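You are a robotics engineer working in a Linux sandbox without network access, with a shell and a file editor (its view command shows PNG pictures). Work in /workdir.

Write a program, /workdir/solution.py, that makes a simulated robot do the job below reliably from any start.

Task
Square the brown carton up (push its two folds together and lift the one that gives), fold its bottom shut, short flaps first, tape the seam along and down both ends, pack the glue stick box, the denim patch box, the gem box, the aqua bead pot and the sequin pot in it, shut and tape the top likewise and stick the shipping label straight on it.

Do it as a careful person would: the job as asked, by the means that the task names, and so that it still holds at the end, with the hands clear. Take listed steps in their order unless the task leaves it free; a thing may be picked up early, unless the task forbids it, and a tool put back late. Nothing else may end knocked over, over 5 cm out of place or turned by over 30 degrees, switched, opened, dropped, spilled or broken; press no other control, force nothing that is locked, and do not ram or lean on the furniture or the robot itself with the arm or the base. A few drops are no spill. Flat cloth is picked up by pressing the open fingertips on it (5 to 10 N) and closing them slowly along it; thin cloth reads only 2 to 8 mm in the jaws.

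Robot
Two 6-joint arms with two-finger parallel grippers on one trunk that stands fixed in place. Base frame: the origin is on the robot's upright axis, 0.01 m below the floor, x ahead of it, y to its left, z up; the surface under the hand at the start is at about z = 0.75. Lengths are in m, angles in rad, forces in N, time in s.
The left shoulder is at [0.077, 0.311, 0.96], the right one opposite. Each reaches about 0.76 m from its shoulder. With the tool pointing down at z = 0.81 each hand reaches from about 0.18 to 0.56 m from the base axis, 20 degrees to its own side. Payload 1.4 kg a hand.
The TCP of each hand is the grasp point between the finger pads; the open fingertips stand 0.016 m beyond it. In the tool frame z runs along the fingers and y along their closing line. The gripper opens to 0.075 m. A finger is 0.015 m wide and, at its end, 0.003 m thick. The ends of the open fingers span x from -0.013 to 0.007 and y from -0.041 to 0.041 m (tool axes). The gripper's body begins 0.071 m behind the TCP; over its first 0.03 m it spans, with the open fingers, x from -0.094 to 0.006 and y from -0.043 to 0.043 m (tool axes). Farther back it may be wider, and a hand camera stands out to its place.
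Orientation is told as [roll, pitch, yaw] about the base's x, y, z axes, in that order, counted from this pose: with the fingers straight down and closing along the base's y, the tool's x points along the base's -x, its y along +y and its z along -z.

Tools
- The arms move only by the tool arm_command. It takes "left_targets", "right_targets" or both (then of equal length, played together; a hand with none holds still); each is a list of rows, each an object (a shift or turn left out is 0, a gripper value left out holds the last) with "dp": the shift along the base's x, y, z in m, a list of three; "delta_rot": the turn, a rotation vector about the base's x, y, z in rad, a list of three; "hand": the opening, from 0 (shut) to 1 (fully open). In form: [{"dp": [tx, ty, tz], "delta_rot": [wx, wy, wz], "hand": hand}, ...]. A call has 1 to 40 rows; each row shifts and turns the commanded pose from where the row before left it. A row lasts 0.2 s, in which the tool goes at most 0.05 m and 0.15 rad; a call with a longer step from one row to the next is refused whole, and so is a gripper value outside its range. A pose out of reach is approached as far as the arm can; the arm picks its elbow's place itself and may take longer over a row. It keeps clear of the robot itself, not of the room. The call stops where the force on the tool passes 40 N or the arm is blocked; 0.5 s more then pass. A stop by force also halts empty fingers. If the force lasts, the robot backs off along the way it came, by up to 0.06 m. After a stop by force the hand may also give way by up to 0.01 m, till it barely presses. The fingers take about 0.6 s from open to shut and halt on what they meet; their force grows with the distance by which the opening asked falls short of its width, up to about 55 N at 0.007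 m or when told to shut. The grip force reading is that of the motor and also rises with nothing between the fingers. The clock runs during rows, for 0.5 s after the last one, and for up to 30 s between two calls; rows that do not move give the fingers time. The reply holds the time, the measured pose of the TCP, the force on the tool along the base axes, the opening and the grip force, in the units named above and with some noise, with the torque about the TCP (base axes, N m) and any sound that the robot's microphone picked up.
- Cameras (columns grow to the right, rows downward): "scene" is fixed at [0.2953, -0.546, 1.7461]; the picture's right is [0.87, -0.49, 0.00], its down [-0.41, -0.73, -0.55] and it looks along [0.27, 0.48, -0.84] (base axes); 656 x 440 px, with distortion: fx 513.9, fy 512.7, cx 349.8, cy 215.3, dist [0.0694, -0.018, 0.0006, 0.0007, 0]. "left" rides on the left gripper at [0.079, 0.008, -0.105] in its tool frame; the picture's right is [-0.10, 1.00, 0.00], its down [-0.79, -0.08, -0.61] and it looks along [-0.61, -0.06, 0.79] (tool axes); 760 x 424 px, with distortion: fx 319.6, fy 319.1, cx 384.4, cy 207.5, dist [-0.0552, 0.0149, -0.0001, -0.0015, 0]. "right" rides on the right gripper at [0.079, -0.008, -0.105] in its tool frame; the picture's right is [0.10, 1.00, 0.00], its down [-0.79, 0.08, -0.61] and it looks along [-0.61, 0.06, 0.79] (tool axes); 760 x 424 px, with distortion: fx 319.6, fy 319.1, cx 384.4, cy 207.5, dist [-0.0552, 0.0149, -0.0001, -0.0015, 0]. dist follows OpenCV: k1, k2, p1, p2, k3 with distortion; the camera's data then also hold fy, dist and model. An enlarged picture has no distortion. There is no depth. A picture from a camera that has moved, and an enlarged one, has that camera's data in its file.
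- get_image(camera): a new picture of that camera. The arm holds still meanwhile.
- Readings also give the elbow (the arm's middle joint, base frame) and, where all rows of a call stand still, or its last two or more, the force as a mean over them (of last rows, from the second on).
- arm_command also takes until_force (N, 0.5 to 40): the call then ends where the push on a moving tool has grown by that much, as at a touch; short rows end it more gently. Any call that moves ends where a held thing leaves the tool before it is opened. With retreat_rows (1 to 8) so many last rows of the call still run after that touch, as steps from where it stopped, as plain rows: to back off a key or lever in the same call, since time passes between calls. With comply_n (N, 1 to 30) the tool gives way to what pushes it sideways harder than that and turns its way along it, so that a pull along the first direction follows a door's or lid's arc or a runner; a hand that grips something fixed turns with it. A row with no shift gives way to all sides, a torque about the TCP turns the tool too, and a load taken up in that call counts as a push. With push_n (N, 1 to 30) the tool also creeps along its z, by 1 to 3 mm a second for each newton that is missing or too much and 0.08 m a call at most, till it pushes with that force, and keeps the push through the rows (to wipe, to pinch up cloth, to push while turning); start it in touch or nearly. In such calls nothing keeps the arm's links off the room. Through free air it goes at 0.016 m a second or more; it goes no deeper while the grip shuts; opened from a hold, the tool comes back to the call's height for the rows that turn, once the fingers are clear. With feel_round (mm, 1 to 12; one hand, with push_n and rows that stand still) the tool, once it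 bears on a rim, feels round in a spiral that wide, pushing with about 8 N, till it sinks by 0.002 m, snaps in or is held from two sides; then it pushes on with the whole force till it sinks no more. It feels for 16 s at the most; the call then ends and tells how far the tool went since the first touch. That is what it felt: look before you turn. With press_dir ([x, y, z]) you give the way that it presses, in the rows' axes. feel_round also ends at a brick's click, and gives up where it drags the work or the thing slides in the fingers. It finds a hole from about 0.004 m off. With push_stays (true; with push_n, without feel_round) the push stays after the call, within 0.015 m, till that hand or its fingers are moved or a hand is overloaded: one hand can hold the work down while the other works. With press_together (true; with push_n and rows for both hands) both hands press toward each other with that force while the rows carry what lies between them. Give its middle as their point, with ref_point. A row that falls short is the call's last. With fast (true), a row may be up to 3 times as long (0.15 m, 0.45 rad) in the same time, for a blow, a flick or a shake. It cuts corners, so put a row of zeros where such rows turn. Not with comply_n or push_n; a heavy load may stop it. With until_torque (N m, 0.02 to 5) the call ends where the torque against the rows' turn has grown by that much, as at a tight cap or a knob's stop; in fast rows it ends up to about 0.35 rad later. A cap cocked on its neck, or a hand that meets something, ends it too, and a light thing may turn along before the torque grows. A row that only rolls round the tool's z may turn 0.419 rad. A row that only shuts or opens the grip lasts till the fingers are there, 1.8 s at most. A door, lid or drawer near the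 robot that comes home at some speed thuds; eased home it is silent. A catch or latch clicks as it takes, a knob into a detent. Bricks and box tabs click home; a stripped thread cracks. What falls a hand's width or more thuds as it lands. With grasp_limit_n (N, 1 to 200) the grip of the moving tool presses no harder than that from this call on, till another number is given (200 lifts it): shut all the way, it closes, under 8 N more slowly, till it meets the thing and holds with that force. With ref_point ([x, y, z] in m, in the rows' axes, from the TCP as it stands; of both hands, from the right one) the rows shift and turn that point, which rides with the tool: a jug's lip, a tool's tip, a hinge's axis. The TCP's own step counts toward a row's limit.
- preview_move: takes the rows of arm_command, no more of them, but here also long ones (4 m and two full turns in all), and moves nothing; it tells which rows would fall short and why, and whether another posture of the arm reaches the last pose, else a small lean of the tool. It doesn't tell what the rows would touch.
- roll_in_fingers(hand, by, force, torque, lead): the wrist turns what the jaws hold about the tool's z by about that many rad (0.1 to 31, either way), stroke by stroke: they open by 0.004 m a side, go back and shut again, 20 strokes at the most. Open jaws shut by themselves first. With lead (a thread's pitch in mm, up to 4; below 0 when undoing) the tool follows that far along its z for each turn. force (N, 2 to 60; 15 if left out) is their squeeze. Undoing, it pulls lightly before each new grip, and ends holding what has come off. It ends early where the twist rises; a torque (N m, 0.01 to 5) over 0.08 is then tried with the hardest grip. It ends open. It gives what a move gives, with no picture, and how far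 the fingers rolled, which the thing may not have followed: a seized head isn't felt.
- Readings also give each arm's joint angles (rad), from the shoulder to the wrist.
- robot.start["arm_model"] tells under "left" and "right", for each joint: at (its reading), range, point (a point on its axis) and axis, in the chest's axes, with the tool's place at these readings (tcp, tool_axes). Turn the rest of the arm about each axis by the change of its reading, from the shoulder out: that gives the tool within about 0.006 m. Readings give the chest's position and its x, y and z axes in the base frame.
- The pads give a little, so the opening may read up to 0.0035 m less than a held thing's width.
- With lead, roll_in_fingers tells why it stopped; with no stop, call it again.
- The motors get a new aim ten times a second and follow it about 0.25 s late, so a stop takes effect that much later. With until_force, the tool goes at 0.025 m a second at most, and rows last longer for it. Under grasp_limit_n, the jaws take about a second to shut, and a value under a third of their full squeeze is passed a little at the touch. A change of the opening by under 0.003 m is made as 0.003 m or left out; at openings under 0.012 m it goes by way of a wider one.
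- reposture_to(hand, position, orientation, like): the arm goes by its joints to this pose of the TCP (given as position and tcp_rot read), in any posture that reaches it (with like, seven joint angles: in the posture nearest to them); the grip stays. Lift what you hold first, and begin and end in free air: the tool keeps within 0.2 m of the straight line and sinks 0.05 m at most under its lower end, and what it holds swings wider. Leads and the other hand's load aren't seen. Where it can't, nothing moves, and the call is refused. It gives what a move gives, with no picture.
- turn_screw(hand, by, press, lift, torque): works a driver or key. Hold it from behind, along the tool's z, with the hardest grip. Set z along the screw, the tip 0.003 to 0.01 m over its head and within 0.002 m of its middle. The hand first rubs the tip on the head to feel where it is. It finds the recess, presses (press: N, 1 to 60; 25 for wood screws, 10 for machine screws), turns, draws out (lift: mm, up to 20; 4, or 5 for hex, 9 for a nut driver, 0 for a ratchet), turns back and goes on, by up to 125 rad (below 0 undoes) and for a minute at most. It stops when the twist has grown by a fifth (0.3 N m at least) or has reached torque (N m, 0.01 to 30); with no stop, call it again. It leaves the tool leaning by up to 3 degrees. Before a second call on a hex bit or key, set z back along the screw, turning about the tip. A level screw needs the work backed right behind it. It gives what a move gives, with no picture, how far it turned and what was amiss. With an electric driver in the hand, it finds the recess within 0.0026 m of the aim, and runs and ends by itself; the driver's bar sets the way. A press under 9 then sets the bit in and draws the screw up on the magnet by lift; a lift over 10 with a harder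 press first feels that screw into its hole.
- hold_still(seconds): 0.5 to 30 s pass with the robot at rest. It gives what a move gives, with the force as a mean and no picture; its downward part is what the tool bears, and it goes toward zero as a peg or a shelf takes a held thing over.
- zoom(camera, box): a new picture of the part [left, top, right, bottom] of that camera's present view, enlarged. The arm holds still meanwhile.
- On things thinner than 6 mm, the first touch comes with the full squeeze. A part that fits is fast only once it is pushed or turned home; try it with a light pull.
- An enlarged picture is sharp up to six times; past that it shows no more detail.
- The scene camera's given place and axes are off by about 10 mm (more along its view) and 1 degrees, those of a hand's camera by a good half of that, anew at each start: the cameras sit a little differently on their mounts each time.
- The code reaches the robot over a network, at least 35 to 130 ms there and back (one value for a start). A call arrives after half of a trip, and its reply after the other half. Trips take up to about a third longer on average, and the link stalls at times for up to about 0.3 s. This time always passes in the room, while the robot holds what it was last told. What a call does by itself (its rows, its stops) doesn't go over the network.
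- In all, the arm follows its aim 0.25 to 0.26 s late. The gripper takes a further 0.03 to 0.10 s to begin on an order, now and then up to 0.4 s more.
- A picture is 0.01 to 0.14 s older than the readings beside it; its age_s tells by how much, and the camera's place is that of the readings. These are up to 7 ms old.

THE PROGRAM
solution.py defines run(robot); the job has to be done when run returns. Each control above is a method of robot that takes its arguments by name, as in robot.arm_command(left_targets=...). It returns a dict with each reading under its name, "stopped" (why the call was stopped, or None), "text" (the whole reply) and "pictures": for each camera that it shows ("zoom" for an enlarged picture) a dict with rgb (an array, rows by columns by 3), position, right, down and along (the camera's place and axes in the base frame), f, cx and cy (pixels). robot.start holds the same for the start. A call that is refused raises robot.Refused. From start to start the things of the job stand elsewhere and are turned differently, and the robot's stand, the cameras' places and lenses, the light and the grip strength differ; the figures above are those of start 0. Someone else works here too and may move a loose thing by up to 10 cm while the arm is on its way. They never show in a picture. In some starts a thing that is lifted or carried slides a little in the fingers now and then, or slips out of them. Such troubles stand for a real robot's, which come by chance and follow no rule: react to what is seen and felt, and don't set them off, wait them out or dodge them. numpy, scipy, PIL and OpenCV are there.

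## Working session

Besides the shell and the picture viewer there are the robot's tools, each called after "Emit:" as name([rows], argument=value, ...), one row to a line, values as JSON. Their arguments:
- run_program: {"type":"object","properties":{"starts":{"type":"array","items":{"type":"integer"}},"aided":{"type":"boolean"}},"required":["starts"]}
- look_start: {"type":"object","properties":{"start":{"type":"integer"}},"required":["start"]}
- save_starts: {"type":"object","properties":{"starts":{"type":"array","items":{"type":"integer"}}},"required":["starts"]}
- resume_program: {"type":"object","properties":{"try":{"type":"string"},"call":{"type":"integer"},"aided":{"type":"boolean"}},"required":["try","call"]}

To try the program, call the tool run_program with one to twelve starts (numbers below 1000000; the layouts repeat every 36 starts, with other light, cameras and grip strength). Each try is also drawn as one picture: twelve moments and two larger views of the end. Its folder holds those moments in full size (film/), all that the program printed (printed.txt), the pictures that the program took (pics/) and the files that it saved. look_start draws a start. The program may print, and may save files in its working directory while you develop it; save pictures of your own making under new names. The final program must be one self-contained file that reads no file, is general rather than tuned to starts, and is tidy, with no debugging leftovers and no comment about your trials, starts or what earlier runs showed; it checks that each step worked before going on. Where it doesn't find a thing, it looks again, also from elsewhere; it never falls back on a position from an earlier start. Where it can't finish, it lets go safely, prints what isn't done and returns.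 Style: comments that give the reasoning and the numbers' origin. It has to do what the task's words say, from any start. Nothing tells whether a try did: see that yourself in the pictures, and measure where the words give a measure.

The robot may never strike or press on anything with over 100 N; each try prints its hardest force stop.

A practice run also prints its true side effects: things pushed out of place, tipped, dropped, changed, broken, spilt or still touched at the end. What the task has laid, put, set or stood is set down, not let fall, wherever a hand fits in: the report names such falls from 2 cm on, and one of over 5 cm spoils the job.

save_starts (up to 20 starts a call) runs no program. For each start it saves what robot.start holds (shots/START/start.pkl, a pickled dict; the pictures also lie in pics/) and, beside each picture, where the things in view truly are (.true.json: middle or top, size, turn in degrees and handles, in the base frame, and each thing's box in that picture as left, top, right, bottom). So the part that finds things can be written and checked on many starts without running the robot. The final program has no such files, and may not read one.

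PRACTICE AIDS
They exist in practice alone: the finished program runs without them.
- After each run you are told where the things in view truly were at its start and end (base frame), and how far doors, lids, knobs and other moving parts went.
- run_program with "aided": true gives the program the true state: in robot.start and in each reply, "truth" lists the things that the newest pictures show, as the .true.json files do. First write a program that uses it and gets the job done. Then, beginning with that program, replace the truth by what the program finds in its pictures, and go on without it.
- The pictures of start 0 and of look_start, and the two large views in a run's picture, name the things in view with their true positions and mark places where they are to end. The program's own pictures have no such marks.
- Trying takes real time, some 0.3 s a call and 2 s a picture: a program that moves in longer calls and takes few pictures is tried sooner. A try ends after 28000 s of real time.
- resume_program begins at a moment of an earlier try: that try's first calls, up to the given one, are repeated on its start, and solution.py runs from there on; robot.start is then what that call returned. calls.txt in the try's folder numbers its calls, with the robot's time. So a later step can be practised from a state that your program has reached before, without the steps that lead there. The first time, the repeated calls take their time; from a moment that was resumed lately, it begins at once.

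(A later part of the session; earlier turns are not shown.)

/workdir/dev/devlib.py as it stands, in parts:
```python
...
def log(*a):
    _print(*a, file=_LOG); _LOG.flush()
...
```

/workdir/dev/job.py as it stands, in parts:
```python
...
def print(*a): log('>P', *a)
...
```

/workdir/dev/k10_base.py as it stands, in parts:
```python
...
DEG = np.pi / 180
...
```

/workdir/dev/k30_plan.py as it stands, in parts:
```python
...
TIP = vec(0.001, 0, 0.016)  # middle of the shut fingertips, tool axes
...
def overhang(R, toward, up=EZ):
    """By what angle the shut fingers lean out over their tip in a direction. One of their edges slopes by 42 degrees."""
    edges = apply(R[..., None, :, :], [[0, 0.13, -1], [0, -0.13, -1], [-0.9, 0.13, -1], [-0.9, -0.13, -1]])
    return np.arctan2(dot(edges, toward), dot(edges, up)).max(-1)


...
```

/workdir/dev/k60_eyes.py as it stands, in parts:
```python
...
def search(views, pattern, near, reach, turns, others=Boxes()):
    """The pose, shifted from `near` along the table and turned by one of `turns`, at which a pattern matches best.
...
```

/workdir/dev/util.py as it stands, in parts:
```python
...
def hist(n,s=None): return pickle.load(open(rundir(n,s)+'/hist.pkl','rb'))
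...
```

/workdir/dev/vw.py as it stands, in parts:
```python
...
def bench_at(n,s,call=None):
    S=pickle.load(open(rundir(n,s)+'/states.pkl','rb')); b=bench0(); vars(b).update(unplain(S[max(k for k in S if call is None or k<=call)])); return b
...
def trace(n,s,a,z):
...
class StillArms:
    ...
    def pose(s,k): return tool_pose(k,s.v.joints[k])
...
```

```bash
cd /workdir && cat dev/k20_arms.py; cat dev/job.py
```

```text
# ----------------------------------------------------------------------------
# Moving the arms
# ----------------------------------------------------------------------------
ROW_TIME, MAX_ROWS, FULL_OPENING = 0.2, 40, 0.075
ROW_LIMIT = vec(0.049, 0.147)
JOINT_STIFFNESS = vec(80, 80, 80, 10, 10, 10)  # N m per rad between command and reading
# Friction leaves each joint this far (rad) behind its command, and farther per N m that it bears.
JOINT_LAG = vec(0.008, 0.007, 0.006, 0.015, 0.013, 0.015)
LAG_PER_TORQUE = vec(0.002, 0.0022, 0.0026, 0.008, 0.012, 0.012)
MAX_TRIM = vec(4, 4, 4, 1.5, 1.5, 0.5) / JOINT_STIFFNESS  # so that a blocked hand presses some 10 N harder at most
# The links give behind their motors, unseen by the readings but seen by the hand cameras.
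JOINT_FLEX = vec(0.05, 0.045, 0.02, 0.6, 0.7, 0.85) * DEG  # per N m
JOINT_PLAY = vec(0.14, 0.1, 0.12, 0.03, 0.09, 0.04) * DEG


def give(motor_torque):
    return JOINT_FLEX * motor_torque + JOINT_PLAY * np.tanh(motor_torque / 0.05)


def hand_value(width):
    return float(np.clip(width / FULL_OPENING, 0, 1))


class Arms:
    """Absolute moves of the true hands on top of the robot's relative rows.

    `aim` is where a hand is wanted. What is `sent` differs from it, joint by joint, by the joint's
    zero offset, by the lag that friction causes in the direction that the joint is `going`, by the
    bend that makes the soft joint exert the wanted `push`, and by a `trim` from the readings.
    """

    def __init__(self, robot):
        self.robot, self.reply = robot, robot.start
        self.width = {side: self.opening(side) for side in SIDES}
        self.point = {side: TIP for side in SIDES}  # where the push acts, in tool axes
        self.burden = {side: (ZERO, ZERO) for side in SIDES}  # the force that holds a load up, and where it acts
        self.aim, self.sent, self.going, self.trim, self.push, self.wanted = {}, {}, {}, {}, {}, {}
        for side in SIDES:
            self.resync(side)

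    def resync(self, side):
        """After a stop the robot takes the read pose as its command."""
        self.sent[side] = read_pose(self.reply, side)
        self.aim[side] = self.pose(side)
        self.going[side], self.trim[side], self.push[side] = np.zeros(6), np.zeros(6), ZERO
        self.wanted[side] = self.joints(side)

    def anchor(self, side):
        """After a row that fell short the robot's command is unknown; this sets it outright. For free air."""
        self.resync(side)
        try:
            self.reply = self.robot.reposture_to(hand=side, position=self.reply[side + "_position"],
                                                 orientation=self.reply[side + "_tcp_rot"],
                                                 like=self.reply[side + "_joint angles"])
        except self.robot.Refused:
            pass

    def joints(self, side, reading=None):
        """The true joint angles, for the newest or a given reading of the TCP."""
        read = arm_posture(side, read_pose(self.reply, side) if reading is None else reading)[0]
        torque = JOINT_STIFFNESS * (arm_posture(side, self.sent[side])[0] - read) - weight_torque(side, read)
        return read + JOINT_ZERO[side] - give(torque)

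    def pose(self, side):
        return tool_pose(side, self.joints(side))

    def force(self, side):
        return np.array(self.reply.get(side + "_mean force", self.reply[side + "_ft_force"]))

    def opening(self, side):
        return self.reply[side + "_gripper_width"]

    def _lead(self, side, goal, push):
        q, room = arm_posture(side, goal)
        if room < -0.05 and room < margin(side, self.aim[side]) - 0.01:
            raise Failed(f"the {side} hand can't reach {np.round(goal.p, 3)}")
        extra = bearing(side, q, [(push, self.point[side]), self.burden[side]])
        torque = extra - weight_torque(side, q)
        q = q + extra / JOINT_STIFFNESS
        change = q - self.wanted[side]
        self.going[side] = np.clip(self.going[side] + change / 0.008, -1, 1)
        self.trim[side] = self.trim[side] * np.exp(-np.abs(change) / 0.2)
        self.aim[side], self.push[side], self.wanted[side] = goal, push, q
        lag = (JOINT_LAG + LAG_PER_TORQUE * np.abs(torque)) * self.going[side] + self.trim[side]
        q = q - JOINT_ZERO[side] + lag + give(torque + lag * JOINT_STIFFNESS)
        return tool_pose(side, np.clip(q, JOINT_LOW + (0.005, 0.005, 0.3, 0.005, 0.005, 0.005), JOINT_HIGH - 0.005))

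    def play(self, paths, widths=None, push=None, **options):
        """Run lists of poses, one per row. `push` gives, per hand, the force that it is to exert by the last row."""
        widths, push = widths or {}, push or {}
        paths = {**{side: [self.aim[side]] for side in {**widths, **push}}, **paths}
        count = max(map(len, paths.values()))
        self.width.update(widths)
        pushes = {side: np.linspace(self.push[side], push.get(side, self.push[side]), count + 1)[1:] for side in paths}
        steps, last = [], dict(self.sent)
        for i in range(count):
            goal = {side: self._lead(side, path[min(i, len(path) - 1)], pushes[side][i])
                    for side, path in paths.items()}
            n = int(max((last[side].gap(goal[side]) / ROW_LIMIT).max() for side in paths)) + 1
            steps += [{side: last[side].toward(goal[side], (k + 1) / n) for side in paths} for k in range(n)]
            last = goal
        for first in range(0, len(steps), MAX_ROWS):
            rows = {side: [] for side in paths}
            for step in steps[first:first + MAX_ROWS]:
                for side, goal in step.items():
                    here, self.sent[side] = self.sent[side], goal
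                    rows[side].append({"dp": (goal.p - here.p).tolist(), "delta_rot": here.turn_to(goal).tolist(),
                                       **({"hand": hand_value(widths[side])} if side in widths else {})})
            self._send(rows, options)

    def _send(self, rows, options):
        self.reply = self.robot.arm_command(**{side + "_targets": rows[side] for side in rows}, **options)
        moving = any("dp" in each[0] for each in rows.values())
        if self.reply["stopped"] or moving and "out of reach" in self.reply["text"]:
            for side in rows:
                self.resync(side)
            raise Failed(f"a move was cut short ({self.reply['stopped'] or 'out of reach'})")

    def move(self, goals, widths=None, speed=0.18, **options):
        """Straight moves through one or more waypoints per hand, played together, easing out."""
        goals = {side: [g] if isinstance(g, Pose) and not g.shape else list(g) for side, g in goals.items()}
        count = max(map(len, goals.values()))
        points = {side: stacked([self.aim[side]] + g + g[-1:] * (count - len(g))) for side, g in goals.items()}
        step = (speed * ROW_TIME, min(0.13, 6 * speed * ROW_TIME))
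        rows = np.max([(p[:-1].gap(p[1:]) / step).max(-1) for p in points.values()], 0)
        marks = np.r_[0, np.cumsum(rows + 1e-6)]
        tail = min(0.7, 0.5 * marks[-1])
        cruise = marks[-1] - tail
        times = np.r_[np.linspace(0, cruise, int(cruise) + 2)[1:], cruise + 0.7 * tail, marks[-1]]
        share, leg = np.modf(np.minimum(np.interp(times, marks, np.arange(count + 1)), count - 1e-9))
        leg = leg.astype(int)
        return self.play({side: p[leg].toward(p[leg + 1], share) for side, p in points.items()}, widths, **options)

    def press(self, push, rows=3):
        """Change the pushes without going anywhere."""
        return self.play({side: [self.aim[side]] * rows for side in push}, push=push)

    def jaws(self, widths, **options):
        """Open or shut fingers. A row that does nothing else lasts till they are there."""
        self.width.update(widths)
        self._send({side: [{"hand": hand_value(width)}] for side, width in widths.items()}, options)

    def settle(self, *sides, tolerance=0.002, tries=4):
        """Trim the commands until the hands are at their aims. For hands that nothing fixed holds back."""
        for _ in range(tries):
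            off = [side for side in sides if length(self.pose(side).p - self.aim[side].p) > tolerance]
            if not off:
                return
            for side in off:
                error = arm_posture(side, self.aim[side])[0] - self.joints(side)
                # A joint that is led the right way and still short needs more lead.
                self.trim[side] = np.clip(self.trim[side] + error * np.where(self.going[side] * error > 0, 0.8, 0.3), -MAX_TRIM, MAX_TRIM)
                self.going[side] = np.clip(self.going[side] + error / 0.008, -1, 1)
            self.play({side: [self.aim[side]] * 2 for side in off})

# ---- whole job with vision checked against (and, with SUBST, mended by) the truth ----
SUBST = True; LAST = 12; FIRST = None
def print(*a): log('>P', *a)
def mm(v): return np.round(1000 * np.asarray(v)).astype(int)
def fresh(robot, n0):
    robot.seen = set().union(*[e['truth'] for e in VIEWLOG[n0:]]); return robot.seen
def truth_carton(b, n0, guess):
    r = b.robot
    if sum(k.startswith('brown carton') for k in fresh(r, n0)) < 4: return None
    t = true_carton(r, guess.changed(guess.pose.shifted(-b.off))); return t.changed(t.pose.shifted(b.off))
def differ(a, t):
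    d, w, f = a.middle.p - t.middle.p, length(a.middle.turn_to(t.middle)) / DEG, (a.flaps - t.flaps) / DEG
    c = (a.corner - t.corner) / DEG
    return f"d{mm(d)} r{w:.0f} c{c:.0f} f{np.round(f[:, :].ravel()[np.abs(f).argmax()]):.0f}@{np.abs(f).argmax()}", length(d[:2]) > 0.012 or w > 6 or abs(c) > 8 or np.abs(f).max() > 14
def show(c):
    m = c.middle.p
    return f"({m[0]:.3f},{m[1]:.3f},{c.lid.yaw / DEG - 90:.0f}) up{c.up} c{c.corner / DEG:.0f} " + ' '.join(','.join(f'{a / DEG:.0f}' for a in e) for e in c.flaps)
_find_carton, _has_moved, _locate, _check_gun = find_carton, has_moved, locate, check_gun_in_hand
def find_carton(b, *g):
    n0, exp, err, views = len(VIEWLOG), b.carton, None, []
    try: views = _find_carton(b, *g)
    except Failed as e: err = e
    t = truth_carton(b, n0, exp)
    EVENTS.append(dict(kind='carton', n=b.robot.n, views=(n0, len(VIEWLOG)), exp=plain(exp), guesses=plain(g), got=plain(b.carton), truth=plain(t), step=b.step, state=b.robot.state_fn()))
    if t is not None:
        text, bad = differ(b.carton, t)
        log(f'> #{b.robot.n} C', show(t), '| moved', differ(t, exp)[0], '| seen', text, 'BAD' * int(bad), err or '')
        if SUBST and (bad or err):
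            t.flaps[(exp.flaps == np.pi / 2) & (np.abs(t.flaps - np.pi / 2) < 0.1)] = np.pi / 2
            if t.up is not None: t = t.put(Pose(t.middle.p, axes(t.pose.R[:, 2] * (1, 1, 0), EZ * t.pose.R[2, 0])), b.table)
            b.carton, err = t, None
    if err: raise err
    return views
def has_moved(b, name, sides):
    n0, exp = len(VIEWLOG), b.carton; st = b.robot.state_fn()
    out = _has_moved(b, name, sides)
    EVENTS.append(dict(kind='moved', name=name, n=b.robot.n, views=(n0, n0 + (len(sides) or 2)), out=out, step=b.step, state=st))
    if out: log(f'> #{b.robot.n} has_moved', name)
    return out
def locate(b, names, views, near, reach=None):
    st = b.robot.state_fn(); ok = _locate(b, names, views, near, reach); name = ([n for n in names if n in b.places] + names)[0]
    if len(names) > 1: EVENTS.append(dict(kind='lost', name=names[0], n=b.robot.n, views=(len(VIEWLOG) - len(views), len(VIEWLOG)), step=b.step, state=st))
    if hasattr(b, 'off') and b.robot.truth:
        t = true_place(b.robot, ITEM_OF.get(name, name)).shifted(b.off); p = b.places.get(name, t); d = p.p - t.p
        w = 0 if 'pot' in name else wrap(p.yaw - t.yaw, np.pi if name in ITEM_SIZES else 2 * np.pi) / DEG
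        log('>' if not ok or length(d) > 0.006 or abs(w) > 4 or len(names) > 1 else '-', f'#{b.robot.n} locate', name, ok, mm(d), round(w), *([t.p, b.robot.truth[names[0]]['tilt']] if len(names) > 1 else []))
    return ok
@contextlib.contextmanager
def reporting(what):
    try: yield
    except Exception as e:
        print(f"While {what}: {e}.")
        if type(e).__name__ not in ('Failed', 'Refused'): log('> BUG', traceback.format_exc()[-700:])
def check_gun_in_hand(b):
    was = b.held[RIGHT][1] if RIGHT in b.held else None; n0 = len(VIEWLOG); st = b.robot.state_fn()
    _check_gun(b); now = b.held[RIGHT][1]
    EVENTS.append(dict(kind='gun', n=b.robot.n, views=(n0, len(VIEWLOG)), step=b.step, state=st))
    s = ''
    if 'red tape gun' in fresh(b.robot, n0): s = 'handle err ' + str(mm(b.arms.pose(RIGHT) @ now @ (-0.129, -0.027, 0.029) - b.off - b.robot.truth['red tape gun']['handles'][0]))
    log(f'> #{b.robot.n} gun roller', mm(now @ ROLLER - was @ ROLLER), s)
def experiment(robot, A):
    b = DevBench(robot, A)
    for k, step in list(enumerate(JOB + [TIDYING]))[getattr(b, 'step', 0) if FIRST is None else FIRST:LAST + 1]:
        b.step = k; robot.states[robot.n] = robot.state_fn(); log(f'> STEP {k} #{robot.n} t={A.reply["t"]:.0f}')
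        ok = attempt(b, *step)
        if k == 0 and ok and robot.truth:
            robot.seen = set(robot.truth); d = {n: p.p - true_place(robot, n).p for n, p in b.places.items()}; d[CARTON] = b.carton.middle.p - true_carton(robot).middle.p
            b.off = vec(*np.median(list(d.values()), 0)[:2], d[CARTON][2])
            log('> off', mm(b.off), 'worst', max((mm(length((v - b.off)[:2])), n) for n, v in d.items()))
        if not ok: log('> GAVE UP', k); break
    else: b.step = LAST + 1; log(f'> END #{robot.n} t={A.reply["t"]:.0f}')
    if LAST == 12 and ok: back_off(b)
```

```bash
cd /workdir && cat dev/P; ls dev; ls runs/067_start14 | head -20; grep -n "^#10[3-9] \|^#110 " runs/067_start14/log.txt | cut -c1-420
```

```text
#!/bin/bash
# P run start from to : log lines between two call numbers
cd /workdir; awk -v a=$3 -v b=$4 '/^#[0-9]+/{n=substr($1,2)+0} n>=a&&n<=b' runs/$(printf %03d $1)_start$2/log.txt | grep -v -E "${X:-get_|hold t=}" | sed -E "s/ arm_ t=[0-9.]+//; s/ +/ /g; s/\[ /[/g; s/ (bb|fb|lb|rb)=90//g; s/ t90//; s/ W=90\.[0-9]//; s/ hand out of reach, approached as far as the arm can//; s/0\.([0-9])/.\1/g" | cut -c1-${W:-260}
B
F
J
L
P
Q
R
S
T
X
Z
a.py
build.py
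cal
devlib.py
dry.py
e1.py
ed.py
job.py
k10_base.py
k20_arms.py
k30_plan.py
k40_things.py
k45_calib.py
k50_bench.py
k60_eyes.py
k65_find.py
k70_carton.py
k75_flaps.py
k80_tape.py
k85_pack.py
k90_label.py
k95_main.py
m.png
mont.py
names.py
off.py
old
set.py
sim.py
stubs.py
tapes.py
util.py
vw.py
calls.txt
events.pkl
film
film.png
hist.pkl
log.txt
pics
printed.txt
solution.py
states.pkl
views.pkl
95:#103 arm_ t=182.5 | L[0.448 0.139 0.755] e[-2 -1  2] r[0 0 0] F[-3  2  8] w0.0 | R[ 0.34  -0.289  0.762] e[-1  0  7] r[0 0 0] F[ 0  0 12] w0.0
96:#104 arm_ t=183.6 | L[0.449 0.139 0.756] e[-2 -1  0] r[0 0 0] F[-2  2  4] w0.0 | R[ 0.341 -0.288  0.761] e[0 0 0] r[0 0 0] F[ 3  0 -3] w0.0
97:#105 arm_ t=185.0 | L[0.448 0.139 0.755] e[-2 -1  0] r[0 0 0] F[-4  5  8] w0.0 | R[ 0.344 -0.27   0.763] e[-3 -3  1] r[0 1 1] F[-8 -7  6] w0.0 C[0.425, 0.019, 0.749] y-104 t0 W=2.0
98:#106 arm_ t=186.8 | L[0.451 0.14  0.754] e[ 1  1 -1] r[ 1 -1  0] F[ 6 22 10] w0.0 | R[ 0.341 -0.274  0.761] e[-6 -7  0] r[-2  2  1] F[ -4 -24  -2] w0.0 C[0.425, 0.02, 0.75] y-104 t1 W=2.0
99:#107 arm_ t=188.6 | L[0.451 0.14  0.754] e[ 1  1 -2] r[ 1 -1  0] F[ 9 23 10] w0.0 | R[ 0.341 -0.274  0.762] e[-6 -7  0] r[-2  2  1] F[ -4 -26  -4] w0.0
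100:#108 arm_ t=190.1 | L[0.45  0.14  0.754] e[ 0  0 -1] r[1 0 0] F[ 4 20 10] w0.0 | R[ 0.339 -0.269  0.794] e[-9 -6 -1] r[-2  2  1] F[ -7 -24  -4] w0.0 C[0.424, 0.02, 0.759] y-104 t4 W=2.0
101:#109 arm_ t=191.9 | L[0.449 0.14  0.755] e[-1  0  0] r[0 0 0] F[5 4 2] w0.0 | R[ 0.343 -0.261  0.838] e[ -9 -15   0] r[-4  2  1] F[ -4 -14  -3] w0.0 C[0.425, 0.022, 0.772] y-104 t10 W=2.0
102:#110 arm_ t=193.7 | L[0.45  0.142 0.756] e[-1  2  1] r[0 0 0] F[8 1 0] w0.0 | R[ 0.344 -0.246  0.882] e[-16 -31   3] r[-7  3  0] F[ -4 -13  -1] w0.0 C[0.425, 0.027, 0.785] y-105 t16 W=2.0
```

```bash
cd /workdir && cat dev/vw.py | cut -c1-260
```

```text
exec(open('/workdir/dev/off.py').read())
import time
_src=open('/workdir/dev/devlib.py').read()
exec(_src[_src.index('def true_flat'):_src.index('OFFSETS =')]); exec(_src[_src.index('def plain'):_src.index('class DevBench')])
log=print
class TR:
    def __init__(s,truth,table): s.truth=truth; s.seen=set(truth); s.table=table
def bench_at(n,s,call=None):
    S=pickle.load(open(rundir(n,s)+'/states.pkl','rb')); b=bench0(); vars(b).update(unplain(S[max(k for k in S if call is None or k<=call)])); return b
def run_views(n,s,sel=None):
    d=rundir(n,s); L=pickle.load(open(d+'/views.pkl','rb')); H=hist(n,s); b=bench_at(n,s)
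    shots=[h for h in H if h['call'] in('get_image','zoom')]
    fs=sorted(glob.glob(d+'/pics/*.png'),key=lambda f:int(os.path.basename(f).split('_')[0]))[-len(shots):]
    F={h['n']:(f,h) for h,f in zip(shots,fs)}; V=[]
    off=H[-1]['offset']; ROOT_SHIFT.update(H[-1].get('root',{}))
    if int(n)==59:
        E,b.features=pickle.load(open(f'/workdir/dev/cal/cal{s}.pkl','rb')); off={}
        for k,x in zip(SIDES,E): off[k],b.mount_errors[k],ROOT_SHIFT[k]=x[:6],nudge(x[6:12]),x[12:]
    run_views.bench=b
    for e in L:
        if sel and not sel(e): continue
        f,h=F[e['n']]; k=e['side']
        v=View(loadpic(f),k,{m:q+off[m]-h['offset'][m] for m,q in((k,e['q']),(OTHER[k],e['other']))},e['opening'],b.mounts[k]@b.mount_errors[k]); v.e=e; v.file=f; V.append(v)
    return V
def survey_truth(V):
    T={}
    for v in V: T.update(v.e['truth'])
    z=np.mean([T[k]['foot_top_z'][0] for k in ('order board','label feeder') if k in T]+[T['gem box']['centre'][2]-0.021,T['shipping label']['centre'][2]-0.0753,T['brown carton back wall']['centre'][2]-0.0115])
    r=TR(T,z); return z,true_carton(r),{k:true_place(r,k) for k in SHAPES}
def draw(v,boxes,col=(255,0,255),im=None,k=1):
    im=v.rgb.copy() if im is None else im
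    for c in v.project(boxes.corners()):
        for i in range(8):
            for j in (1,2,4):
                if not i&j and np.abs(c[[i,i|j]]).max()<5000: cv2.line(im,*[tuple(np.int32(((c[m]+.5)*k-.5)*16)) for m in (i,i|j)],col,1,cv2.LINE_AA,4)
    return im
def ortho(V,frame,x,y,res,pick='median'):
    P=frame@vec(np.arange(*x,res)[::-1,None],np.arange(*y,res)[None,::-1],0); out=[]
    for v in V:
        px=v.project(P).astype(np.float32); im=cv2.remap(v.rgb,px,None,cv2.INTER_LINEAR).astype(np.float32)
        u,w=px[...,0],px[...,1]; ok=(u>1)&(u<758)&(w>1)&(w<400)&(w<165+1.5*np.abs(u-385))&(unit(v.pose.p-P)@frame.R[:,2]>0.6); im[~ok]=np.nan; out.append(im)
    import warnings; warnings.simplefilter('ignore')
    return np.nan_to_num(np.nanmedian(out,0)).astype(np.uint8)
def colour_views(V,gain=None,z=0.74):
    gain=gain or {k:white_balance([v for v in V if v.side==k][:14],z) for k in SIDES}
    for v in V: name_colours(v,gain[v.side])
    return gain
def draw_parts(v,parts,im=None,k=1,col=(255,0,255)):
    im=cv2.resize(v.rgb,None,fx=k,fy=k) if im is None else im
    for p in outline(v,parts)[3]: cv2.circle(im,tuple(np.int32(((p+.5)*k-.5)*16)),14,col,-1,cv2.LINE_AA,4)
    return im
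PAL={HIDDEN:(0,0,0),MIXED:(0,255,255),DARK:(70,70,70),WHITE:(255,255,255),TABLETOP:(120,170,140),GREEN:(0,200,0),BROWN:(160,110,60),ORANGE:(255,130,0),YELLOW:(255,255,0),RED:(255,0,0),PINK:(255,120,200),PURPLE:(140,0,200),BLUE:(0,60,255)}
def painted(v):
    im=np.zeros_like(v.rgb)
    for k,c in PAL.items(): im[v.colours==k]=c
    return im
def crop(im,px,w=120,h=90,k=2):
    u,t=np.int32(px); u=np.clip(u,w//2,im.shape[1]-w//2); t=np.clip(t,h//2,im.shape[0]-h//2)
    return cv2.resize(im[t-h//2:t+h//2,u-w//2:u+w//2],None,fx=k,fy=k,interpolation=cv2.INTER_NEAREST)
def trace(n,s,a,z):
    "yields call number, true carton (in my frame), true-ish hand poses"
    H=hist(n,s); b=bench_at(n,s,a); c=b.carton.changed(b.carton.pose.shifted(-b.off))
    for h in H:
        if not a<=h['n']<=z or 'left_position' not in h: continue
        JOINT_ZERO.update(h['offset']); ROOT_SHIFT.update(h['root'])
        A=object.__new__(Arms); A.reply=h; A.sent={k:Pose(*v) for k,v in h['sent'].items()}
        T={t['name']:t for t in h.get('truth') or []}
        if sum(k.startswith('brown carton') for k in T)>=4: c=true_carton(TR(T,b.table),c)
        yield h,c.changed(c.pose.shifted(b.off)),{k:A.pose(k) for k in SIDES}
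def mm(v): return np.round(1000*np.asarray(v)).astype(int)
class StillArms:
    def __init__(s,v): s.v=v
    def pose(s,k): return tool_pose(k,s.v.joints[k])
def events(n,s,kind):
    "yields event, bench at that time, its coloured views"
    E=pickle.load(open(rundir(n,s)+'/events.pkl','rb')); L=pickle.load(open(rundir(n,s)+'/views.pkl','rb'))
    for e in E:
        if e['kind']!=kind: continue
        def load(e=e):
            ns={x['n'] for x in L[e['views'][0]:e['views'][1]]}; V=run_views(n,s,lambda x:x['n'] in ns)
            b=bench0(); vars(b).update(unplain(e['state'])); colour_views(V,b.gains); b.arms=StillArms(V[-1]); return b,V
        yield unplain({k:v for k,v in e.items() if k!='state'}),load
```

```bash
cd /workdir && cat > /tmp/sq.py <<'EOF'
import re,glob
for f in sorted(glob.glob('/workdir/runs/06[0-7]_start*/log.txt')):
    L=open(f).read().split('\n')
    for i,l in enumerate(L):
        if l.startswith('- square the carton up'):
            za=[re.search(r'z\[(.*?)\]',x).group(1).split() for x in L[i+1:i+3]]
            seq=[];fail=''
            for m in L[i+3:i+60]:
                if m.startswith('- square') or m.startswith('> STEP'): break
                if m.startswith('>P'): fail=m[33:60]; break
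                F=re.findall(r'F\[(.*?)\]',m); P=re.findall(r'[LR]\[(.*?)\] e\[(.*?)\]',m)
                if len(F)==2 and abs(float(F[0].split()[1]))>13 or seq and len(seq)<5 and len(F)==2:
                    W=re.search(r't(\d+) W=([\d.]+)',m)
                    seq.append((P,F,W.groups() if W else None))
            if seq:
                P,F,_=seq[0]
                print(f[14:25].strip('/l'),'Lz',','.join(za[0]),'Rz',','.join(za[1]),'ez',P[0][1].split()[2],P[1][1].split()[2],'Fy',F[0].split()[1],F[1].split()[1],'Fz',F[0].split()[2],F[1].split()[2],[f'{w[0]}/{w[1]}' for _,_,w in seq if w],fail)
EOF
python3 /tmp/sq.py | sed "s/'//g; s/0\././g" | cut -c1-200
```

```text
061_start2 Lz .17,-.34,-.93 Rz .17,.,-.98 ez -2 2 Fy 26 -23 Fz 12 -1 [0/2.1, 0/6.8, 3/9.0, 8/9.0, 15/9.0, 18/9.0] the carton does not stay sq
061_start2 Lz .17,-.34,-.93 Rz .17,.,-.98 ez -2 2 Fy 21 -27 Fz 7 7 [0/4.3, 0/14.1, 0/3.4, 0/51.5] 
064_start12 Lz .34,-.32,-.88 Rz .17,.,-.98 ez 3 0 Fy 15 -6 Fz 16 2 [0/2.0, 0/15.7, 0/3.3] the carton does not stay sq
064_start12 Lz .34,-.32,-.88 Rz .17,.,-.98 ez 3 8 Fy 20 -10 Fz 10 5 [0/42.8, 0/6.9, 2/72.2, 2/89.4, 2/108.4] 
064_start18 Lz .08,-.37,-.93 Rz .17,-.04,-.98 ez 0 2 Fy 25 -28 Fz 9 3 [0/2.0, 0/14.8, 0/31.0, 0/46.1] neither fold gives.
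064_start18 Lz -.09,-.33,-.94 Rz .17,-.04,-.98 ez -2 1 Fy 25 -24 Fz 10 -1 [0/9.6, 0/9.9, 0/26.7, 0/41.2, 3/51.8] 
064_start2 Lz .17,-.34,-.93 Rz .17,.,-.98 ez -2 2 Fy 28 -25 Fz 12 -1 [0/2.1, 0/15.6, 0/29.6, 2/4.6, 6/4.4] neither fold gives.
064_start2 Lz .5,-.3,-.81 Rz .34,.,-.94 ez 1 3 Fy 28 -25 Fz 14 -2 [0/8.8, 0/9.2, 0/31.0, 0/43.7, 4/45.1] 
064_start22 Lz .34,-.32,-.88 Rz .17,.,-.98 ez 1 2 Fy 31 -22 Fz 16 0 [0/2.1, 0/2.2, 0/15.1, 0/29.6, 1/45.5, 2/57.2] neither fold gives.
064_start22 Lz .17,-.34,-.93 Rz .17,.,-.98 ez 2 -2 Fy 19 -13 Fz 11 4 [0/24.4, 0/46.9, 0/65.3, 0/83.4, 1/108.5] 
064_start28 Lz .17,-.34,-.93 Rz .17,.,-.98 ez 2 3 Fy 28 -26 Fz 10 3 [0/2.2, 0/15.6, 0/29.6, 1/45.8] neither fold gives.
064_start28 Lz .17,-.34,-.93 Rz .17,.,-.98 ez 1 1 Fy 26 -27 Fz 9 5 [0/8.9, 0/9.0, 0/27.7, 1/41.7, 1/52.8, 6/54.6] 
064_start31 Lz .17,-.34,-.93 Rz .17,.,-.98 ez -2 4 Fy 20 -27 Fz 7 7 [0/2.0, 0/15.9, 0/3.3, 1/48.5] 
065_start0 Lz .25,-.28,-.93 Rz .17,.04,-.98 ez 2 2 Fy 14 -4 Fz 12 -2 [0/2.0, 0/2.0, 0/17.0, 0/27.6] neither fold gives.
065_start0 Lz .34,-.32,-.88 Rz .17,.04,-.98 ez 2 11 Fy 21 -8 Fz 13 2 [1/47.0, 1/58.6, 2/66.8, 2/74.7, 3/81.0] 
065_start1 Lz .08,-.37,-.93 Rz .17,-.04,-.98 ez 0 -1 Fy 30 -22 Fz 13 -4 [0/2.0, 0/2.0, 0/14.4, 0/29.0, 0/47.3] 
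065_start12 Lz .34,-.32,-.88 Rz .17,.,-.98 ez 3 0 Fy 15 -6 Fz 16 2 [0/2.0, 0/2.0, 0/15.7, 0/31.6, 1/69.4] the carton does not stay sq
065_start12 Lz .34,-.32,-.88 Rz .17,.,-.98 ez 3 12 Fy 17 -11 Fz 9 6 [0/43.0, 0/6.1, 1/69.8, 1/83.0, 2/92.6] 
065_start16 Lz .34,-.32,-.88 Rz .17,.,-.98 ez -2 0 Fy 22 -26 Fz 6 2 [0/2.0, 0/13.7, 0/3.8, 0/5.0, 0/59.9] 
065_start2 Lz .,-.34,-.94 Rz .17,.,-.98 ez -3 2 Fy 27 -23 Fz 12 0 [0/2.0, 0/15.0, 0/29.9, 0/48.6] 
065_start22 Lz .,-.34,-.94 Rz .17,.,-.98 ez -1 2 Fy 30 -25 Fz 11 2 [0/2.0, 0/14.4, 0/29.0, 0/46.0] 
065_start28 Lz .34,-.32,-.88 Rz .17,.,-.98 ez 3 3 Fy 29 -24 Fz 13 2 [0/2.6, 0/2.9, 0/16.5, 0/3.2, 0/48.6] neither fold gives.
065_start28 Lz .09,-.33,-.94 Rz .17,.,-.98 ez -3 -3 Fy 26 -26 Fz 5 3 [0/2.5, 0/33.8, 0/51.4] 
065_start31 Lz .17,-.34,-.93 Rz .17,.,-.98 ez -3 3 Fy 22 -25 Fz 5 3 [0/2.0, 0/2.0, 0/16.7, 0/3.2, 0/5.6] 
065_start7 Lz .34,-.32,-.88 Rz .17,.,-.98 ez 1 3 Fy 14 -10 Fz 15 8 [0/2.0, 0/14.8, 0/3.4] 
066_start0 Lz .09,-.33,-.94 Rz .17,.04,-.98 ez 0 2 Fy 25 -22 Fz 4 3 [0/2.0, 0/17.3, 0/28.3, 0/47.7] 
066_start1 Lz .17,-.34,-.93 Rz .17,-.04,-.98 ez -2 -3 Fy 24 -29 Fz 10 -4 [0/2.0, 0/15.9, 0/3.9, 0/49.4] 
066_start11 Lz .17,-.49,-.85 Rz .17,.,-.98 ez 0 2 Fy 25 -25 Fz 12 -4 [0/2.0, 0/17.4, 0/33.3, 0/49.9] 
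066_start14 Lz -.09,-.33,-.94 Rz .17,-.04,-.98 ez -3 3 Fy 21 -24 Fz 11 -2 [0/2.0, 0/13.7, 0/29.2, 0/47.8] 
066_start19 Lz .25,-.28,-.93 Rz .17,.04,-.98 ez 3 1 Fy 25 -22 Fz 7 1 [0/16.9, 0/3.7, 0/48.5] 
066_start22 Lz .5,-.3,-.81 Rz .17,.,-.98 ez 2 2 Fy 22 -24 Fz 17 1 [0/2.0, 0/15.5, 0/3.7, 0/5.4] 
066_start28 Lz .34,-.32,-.88 Rz .17,.,-.98 ez 3 2 Fy 27 -27 Fz 14 1 [0/2.2, 0/2.3, 0/17.9, 0/32.1, 0/51.7] 
066_start3 Lz .08,-.37,-.93 Rz .17,-.04,-.98 ez 2 2 Fy 28 -22 Fz 11 5 [0/2.0, 0/2.0, 0/14.0, 0/29.2, 1/47.1] 
066_start4 Lz .34,-.32,-.88 Rz .17,.,-.98 ez 2 2 Fy 31 -22 Fz 12 2 [0/16.5, 0/27.7, 0/48.0] 
066_start7 Lz .,-.34,-.94 Rz .17,.,-.98 ez -5 1 Fy 21 -27 Fz 7 0 [0/2.1, 0/2.1, 0/15.5, 0/31.0, 0/48.5] 
066_start9 Lz .08,-.37,-.93 Rz .15,-.09,-.98 ez -1 4 Fy 24 -23 Fz 8 -2 [0/2.1, 0/2.1] a move was cut short (stopp
066_start9 Lz .08,-.37,-.93 Rz .17,-.04,-.98 ez 0 4 Fy 24 -24 Fz 10 -3 [0/2.1, 0/2.2] a move was cut short (stopp
067_start0 Lz .09,-.33,-.94 Rz .17,.04,-.98 ez -1 1 Fy 21 -23 Fz -1 2 [0/2.0, 0/2.0, 0/18.3, 0/29.5, 0/49.9] 
067_start1 Lz .,-.34,-.94 Rz .17,.,-.98 ez -2 1 Fy 26 -28 Fz 12 -2 [4/2.0, 10/2.0, 17/2.0] neither fold gives.
067_start1 Lz .,-.34,-.94 Rz .17,-.04,-.98 ez -2 2 Fy 24 -28 Fz 10 -3 [0/2.0, 0/14.1, 0/29.6, 0/48.2] 
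067_start11 Lz .17,-.49,-.85 Rz .17,.,-.98 ez -2 1 Fy 24 -24 Fz 10 -2 [0/2.0, 0/15.9, 0/33.0, 0/5.8] 
067_start14 Lz -.09,-.33,-.94 Rz .17,-.04,-.98 ez -1 0 Fy 22 -24 Fz 10 -2 [1/2.0, 4/2.0, 10/2.0, 16/2.0] neither fold gives.
067_start14 Lz -.09,-.33,-.94 Rz .,.,-1. ez -2 1 Fy 22 -26 Fz 10 -5 [4/2.0, 10/2.0, 16/2.0] neither fold gives.
067_start14 Lz -.09,-.33,-.94 Rz .,.,-1. ez -2 1 Fy 23 -26 Fz 9 -6 [4/2.0, 10/2.0, 16/2.0] neither fold gives.
067_start21 Lz -.17,-.34,-.93 Rz .17,-.04,-.98 ez -1 1 Fy 30 -24 Fz 10 1 [0/2.0, 0/14.4, 0/29.7, 0/48.5] 
067_start22 Lz .5,-.3,-.81 Rz .17,.,-.98 ez -1 6 Fy 24 -28 Fz 12 -2 [0/3.9, 0/4.0, 0/17.7, 0/33.3, 0/5.5] 
067_start23 Lz .34,-.32,-.88 Rz .17,.,-.98 ez 0 1 Fy 27 -26 Fz 8 -2 [4/2.6, 0/3.8, 1/49.6] 
067_start29 Lz .,-.34,-.94 Rz .17,.,-.98 ez -1 1 Fy 22 -25 Fz 7 1 [0/2.0, 0/16.1, 0/29.7, 0/51.2] 
067_start30 Lz -.09,-.33,-.94 Rz .,.,-1. ez -1 3 Fy 27 -24 Fz 12 -2 [0/2.4, 0/14.9, 0/3.8, 0/47.9] 
067_start4 Lz .34,-.32,-.88 Rz .17,.,-.98 ez 0 0 Fy 27 -26 Fz 9 2 [0/2.0, 0/18.1, 0/29.7, 0/51.0] 
067_start7 Lz .,-.34,-.94 Rz .,.,-1. ez -2 3 Fy 22 -27 Fz 8 -3 [0/2.9, 0/17.0, 0/32.0, 0/5.3] 
067_start9 Lz -.1,-.51,-.85 Rz .17,-.04,-.98 ez -1 0 Fy 23 -25 Fz 7 -6 [0/2.0] a move was cut short (stopp
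067_start9 Lz .41,-.42,-.81 Rz .,.,-1. ez -1 1 Fy 29 -28 Fz 10 -2 [0/2.1, 0/15.8, 0/3.9, 0/48.0] 
```

```bash
cd /workdir && f(){ sed -n '/^UNFOLDING/,/^def upright/p' $1; }; diff <(f runs/066_start14/solution.py) <(f runs/067_start14/solution.py) | cut -c1-220; g(){ sed -n '/^ROW_TIME/,/^class Boxes/p' $1; }; diff <(g runs/066_start14/solution.py) <(g runs/067_start14/solution.py) | cut -c1-200; grep -n -E "^(LONG|CARD|HINGE|TIP|FLAP)|CARD =" dev/k*.py; grep -n "def overhang" -A8 dev/k30_plan.py
```

```text
17c17
<     apart[:2], above[0] = 0.022, 0.05
---
>     apart[:2], above[0], squeeze[:2] = 0.022, 0.05, 0
31,32c31,33
<     score, plan = bench.weigh(options, dict.fromkeys(SIDES, 0), [state.boxes() for state in states], touched=(CARTON, BOARD))
<     return score + (follow / 0.1) ** 2, (plan, squeeze, states[-1].sheared(np.pi / 2))
---
>     pushes = {LEFT: -np.outer(squeeze, across) - np.outer((2 + squeeze / 5) * (squeeze > 2), EZ), RIGHT: np.outer(squeeze, across)}
>     score, plan = bench.weigh(options, dict.fromkeys(SIDES, 0), [state.boxes() for state in states], (CARTON, BOARD), pushes=pushes)
>     return score + (follow / 0.1) ** 2, (plan, pushes, states[-1].sheared(np.pi / 2))
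49,52c50,55
<     plan, squeeze, squared = approach(bench, CARTON, "square the carton up", plans, 0)
<     flat, across = bench.carton, bench.carton.pose.R[:, 1]
<     arms.settle(*SIDES, tolerance=0.003, tries=2)
<     arms.move(step_of(plan, 1), speed=0.06)
---
>     plan, pushes, squared = approach(bench, CARTON, "square the carton up", plans, 0)
>     flat, across, squeeze = bench.carton, bench.carton.pose.R[:, 1], length(pushes[RIGHT])
>     for side, rise in bench.touch_table({side: plan[side][1] for side in (SIDES if flat.is_flat else [LEFT])}).items():
>         plan[side] = plan[side].shifted(rise)
>     arms.move(step_of(plan, 1), speed=0.04)
>     arms.settle(RIGHT, tries=2)
54,56c57,58
<         push = {LEFT: -force * across - (2 + force / 5) * (force > 2) * EZ, RIGHT: force * across}
<         if force > squeeze[k - 1]:
<             arms.press(push, rows=6)
---
>         if force > squeeze[k - 1] > 0:
>             arms.press(step_of(pushes, k), rows=6)
58,59c60,61
<             arms.move(step_of(plan, k), speed=0.06, push=push)
<         if force <= 2:
---
>             arms.move(step_of(plan, k), speed=0.06, push=step_of(pushes, k))
>         if force < 2.5:
33c33
<         self.burden = {side: (0.0, ZERO) for side in SIDES}  # weight held, and where it acts
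---
>         self.burden = {side: (ZERO, ZERO) for side in SIDES}  # the force that holds a load up, and where it acts
42c42
<         self.going[side], self.trim[side], self.push[side] = np.zeros((3, 6))
---
>         self.going[side], self.trim[side], self.push[side] = np.zeros(6), np.zeros(6), ZERO
74,76c74
<         weight, centre = self.burden[side]
<         twist = np.cross(goal.R @ self.point[side], push[:3]) + np.cross(goal.R @ centre, weight * EZ)
<         extra = jacobian(side, q).T @ (push + np.r_[weight * EZ, twist])
---
>         extra = bearing(side, q, [(push, self.point[side]), self.burden[side]])
93,96c91
<         pushes = {}
<         for side in paths:
<             end = np.asarray(push.get(side, self.push[side]), float)
<             pushes[side] = np.linspace(self.push[side], np.pad(end, (0, 6 - len(end))), count + 1)[1:]
---
>         pushes = {side: np.linspace(self.push[side], push.get(side, self.push[side]), count + 1)[1:] for side in paths}
115c110,111
<         if self.reply["stopped"] or "out of reach" in self.reply["text"]:
---
>         moving = any("dp" in each[0] for each in rows.values())
>         if self.reply["stopped"] or moving and "out of reach" in self.reply["text"]:
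dev/k30_plan.py:6:TIP = vec(0.001, 0, 0.016)  # middle of the shut fingertips, tool axes
dev/k40_things.py:6:CARD = 0.0037  # thickness of the board
dev/k40_things.py:7:LONG, SHORT = 0.24, 0.17  # inner lengths of the walls
dev/k40_things.py:8:FLAP = 0.085
dev/k40_things.py:9:HINGE = vec(0.0505, 0.0468, 0.0505, 0.0468)  # from the walls' middle; the short flaps fold in under the long
dev/k40_things.py:11:LONG_WALLS, SHORT_WALLS = (FRONT_WALL, BACK_WALL), (RIGHT_WALL, LEFT_WALL)
dev/k60_eyes.py:13:CARDBOARD = BROWN | ORANGE
dev/k70_carton.py:14:FLAP_OPENING, FLAP_GRIP = 0.04, 25.0
211:def overhang(R, toward, up=EZ):
212-    """By what angle the shut fingers lean out over their tip in a direction. One of their edges slopes by 42 degrees."""
213-    edges = apply(R[..., None, :, :], [[0, 0.13, -1], [0, -0.13, -1], [-0.9, 0.13, -1], [-0.9, -0.13, -1]])
214-    return np.arctan2(dot(edges, toward), dot(edges, up)).max(-1)
215-
216-
217-# The ways to hold the hand among which a step chooses.
218-ATTITUDES = down(*grid(np.arange(-165, 181, 15) * DEG, np.arange(-40, 101, 10) * DEG, np.arange(-70, 71, 10) * DEG))
```

```bash
cd /workdir && cat > /tmp/t.py <<'EOF'
exec(open('/workdir/dev/vw.py').read())
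def go(n,s,a,z):
    print(n,s)
    b=bench_at(n,s,a)
    for h,c,P in trace(n,s,a,z):
        if h['call']!='arm_command': continue
        T={t['name']:t for t in h.get('truth') or []}
        inv=c.pose.inv()
        ws=[(k[13:15],np.round(t['centre'][2]*1000,1)) for k,t in T.items() if k.endswith('wall')]
        print(h['n'],'L',np.round(1000*(inv@(P[LEFT]@TIP)),1),'R',np.round(1000*(inv@(P[RIGHT]@TIP)),1),'ovh',np.round([overhang(P[LEFT].R,-c.pose.R[:,1]),overhang(P[RIGHT].R,c.pose.R[:,1])],2),'c%.1f'%(c.corner/DEG),'tilt',np.round(c.pose.R[2,:2]/DEG,1))
go(66,14,101,104); go(67,14,104,108); go(67,14,139,143); go(67,14,173,177)
H=hist(67,14); print([t for t in H[106]['truth'] if 'carton' in t['name']][:3])
EOF
python3 /tmp/t.py 2>&1 | cut -c1-900
```

```text
66 14
101 L [ -1.4 123.4  -5.2] R [  -2.2 -293.5   -0.4] ovh [-0.21  0.15] c2.1 tilt [-0.1  0.1]
102 L [  0.7 125.2  -7.2] R [  -4.4 -299.2   -0.2] ovh [-0.18  0.18] c2.2 tilt [-0.1  0.1]
103 L [  0.5 125.2  -7.3] R [  -4.3 -299.3   -0. ] ovh [-0.18  0.18] c2.2 tilt [-0.1  0.1]
104 L [ -0.4 124.5  -6.3] R [  -2.7 -291.9   33. ] ovh [-0.19  0.16] c13.9 tilt [ 0.  -0.1]
67 14
104 L [ -0.1 132.1  -5.3] R [   0.3 -303.3   -0.1] ovh [-0.21  0.14] c2.1 tilt [-0.   0.1]
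105 L [ -1.  123.5  -7.2] R [  -2.9 -293.4    1.5] ovh [-0.21  0.15] c2.1 tilt [-0.1  0.3]
106 L [  0.9 125.   -9.9] R [  -5.3 -299.3    1.2] ovh [-0.19  0.18] c2.2 tilt [-0.   0.6]
107 L [  1.1 125.  -10.3] R [  -5.6 -299.5    1.3] ovh [-0.19  0.19] c2.2 tilt [-0.   0.6]
108 L [  0.2 124.4  -8.7] R [  -4.3 -296.3    0.5] ovh [-0.13  0.1 ] c2.1 tilt [-0.5 -4. ]
67 14
139 L [ -1.6 134.3  -5.3] R [  -4.5 -300.9   -0.6] ovh [-0.23  0.14] c2.1 tilt [-0.1  0.1]
140 L [ -1.6 134.3  -5.3] R [  -4.7 -300.2   -0.5] ovh [-0.23  0.13] c2.1 tilt [-0.1  0.1]
141 L [  1.5 123.3  -8.2] R [  -6.1 -293.4    1.4] ovh [-0.24  0.14] c2.2 tilt [0.1 0.6]
142 L [  3.2 125.1 -10.1] R [  -8.3 -298.5    1.3] ovh [-0.21  0.17] c2.2 tilt [0.1 0.6]
143 L [  3.8 125.2 -10.2] R [  -8.4 -298.7    1.3] ovh [-0.21  0.17] c2.2 tilt [0.1 0.6]
67 14
173 L [ -2.  135.9  -5.6] R [  -4.9 -303.1   -0.9] ovh [-0.22  0.16] c2.1 tilt [-0.   0.1]
174 L [ -2.  135.9  -5.6] R [  -5.  -303.7   -0.7] ovh [-0.22  0.16] c2.1 tilt [-0.   0.1]
175 L [  2.8 123.1  -8.4] R [   0.1 -293.5    1.2] ovh [-0.21  0.13] c2.1 tilt [-0.1  0.6]
176 L [  4.1 125.1 -10.1] R [  -2.4 -298.7    1.5] ovh [-0.18  0.16] c2.2 tilt [0.  0.6]
177 L [  4.2 125.2  -9.8] R [  -2.4 -298.9    1.3] ovh [-0.18  0.16] c2.2 tilt [-0.1  0.5]
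[{'name': 'brown carton', 'centre': [0.425, 0.02, 0.75], 'size': [0.24, 0.101, 0.004], 'yaw': -104.0, 'tilt': 1, 'foot_top_z': [0.747, 0.752]}, {'name': 'brown carton inside', 'top': [0.382, 0.029, 0.836], 'size': [0.228, 0.158], 'yaw': -104.0}, {'name': 'brown carton right wall', 'centre': [0.377, -0.18, 0.751], 'moves': 'turns', 'axis': [-0.97, 0.23, 0.0], 'pivot': [0.397, -0.097, 0.75], 'now': 2.0, 'shut_open': [90.0, 0.0]}]
```

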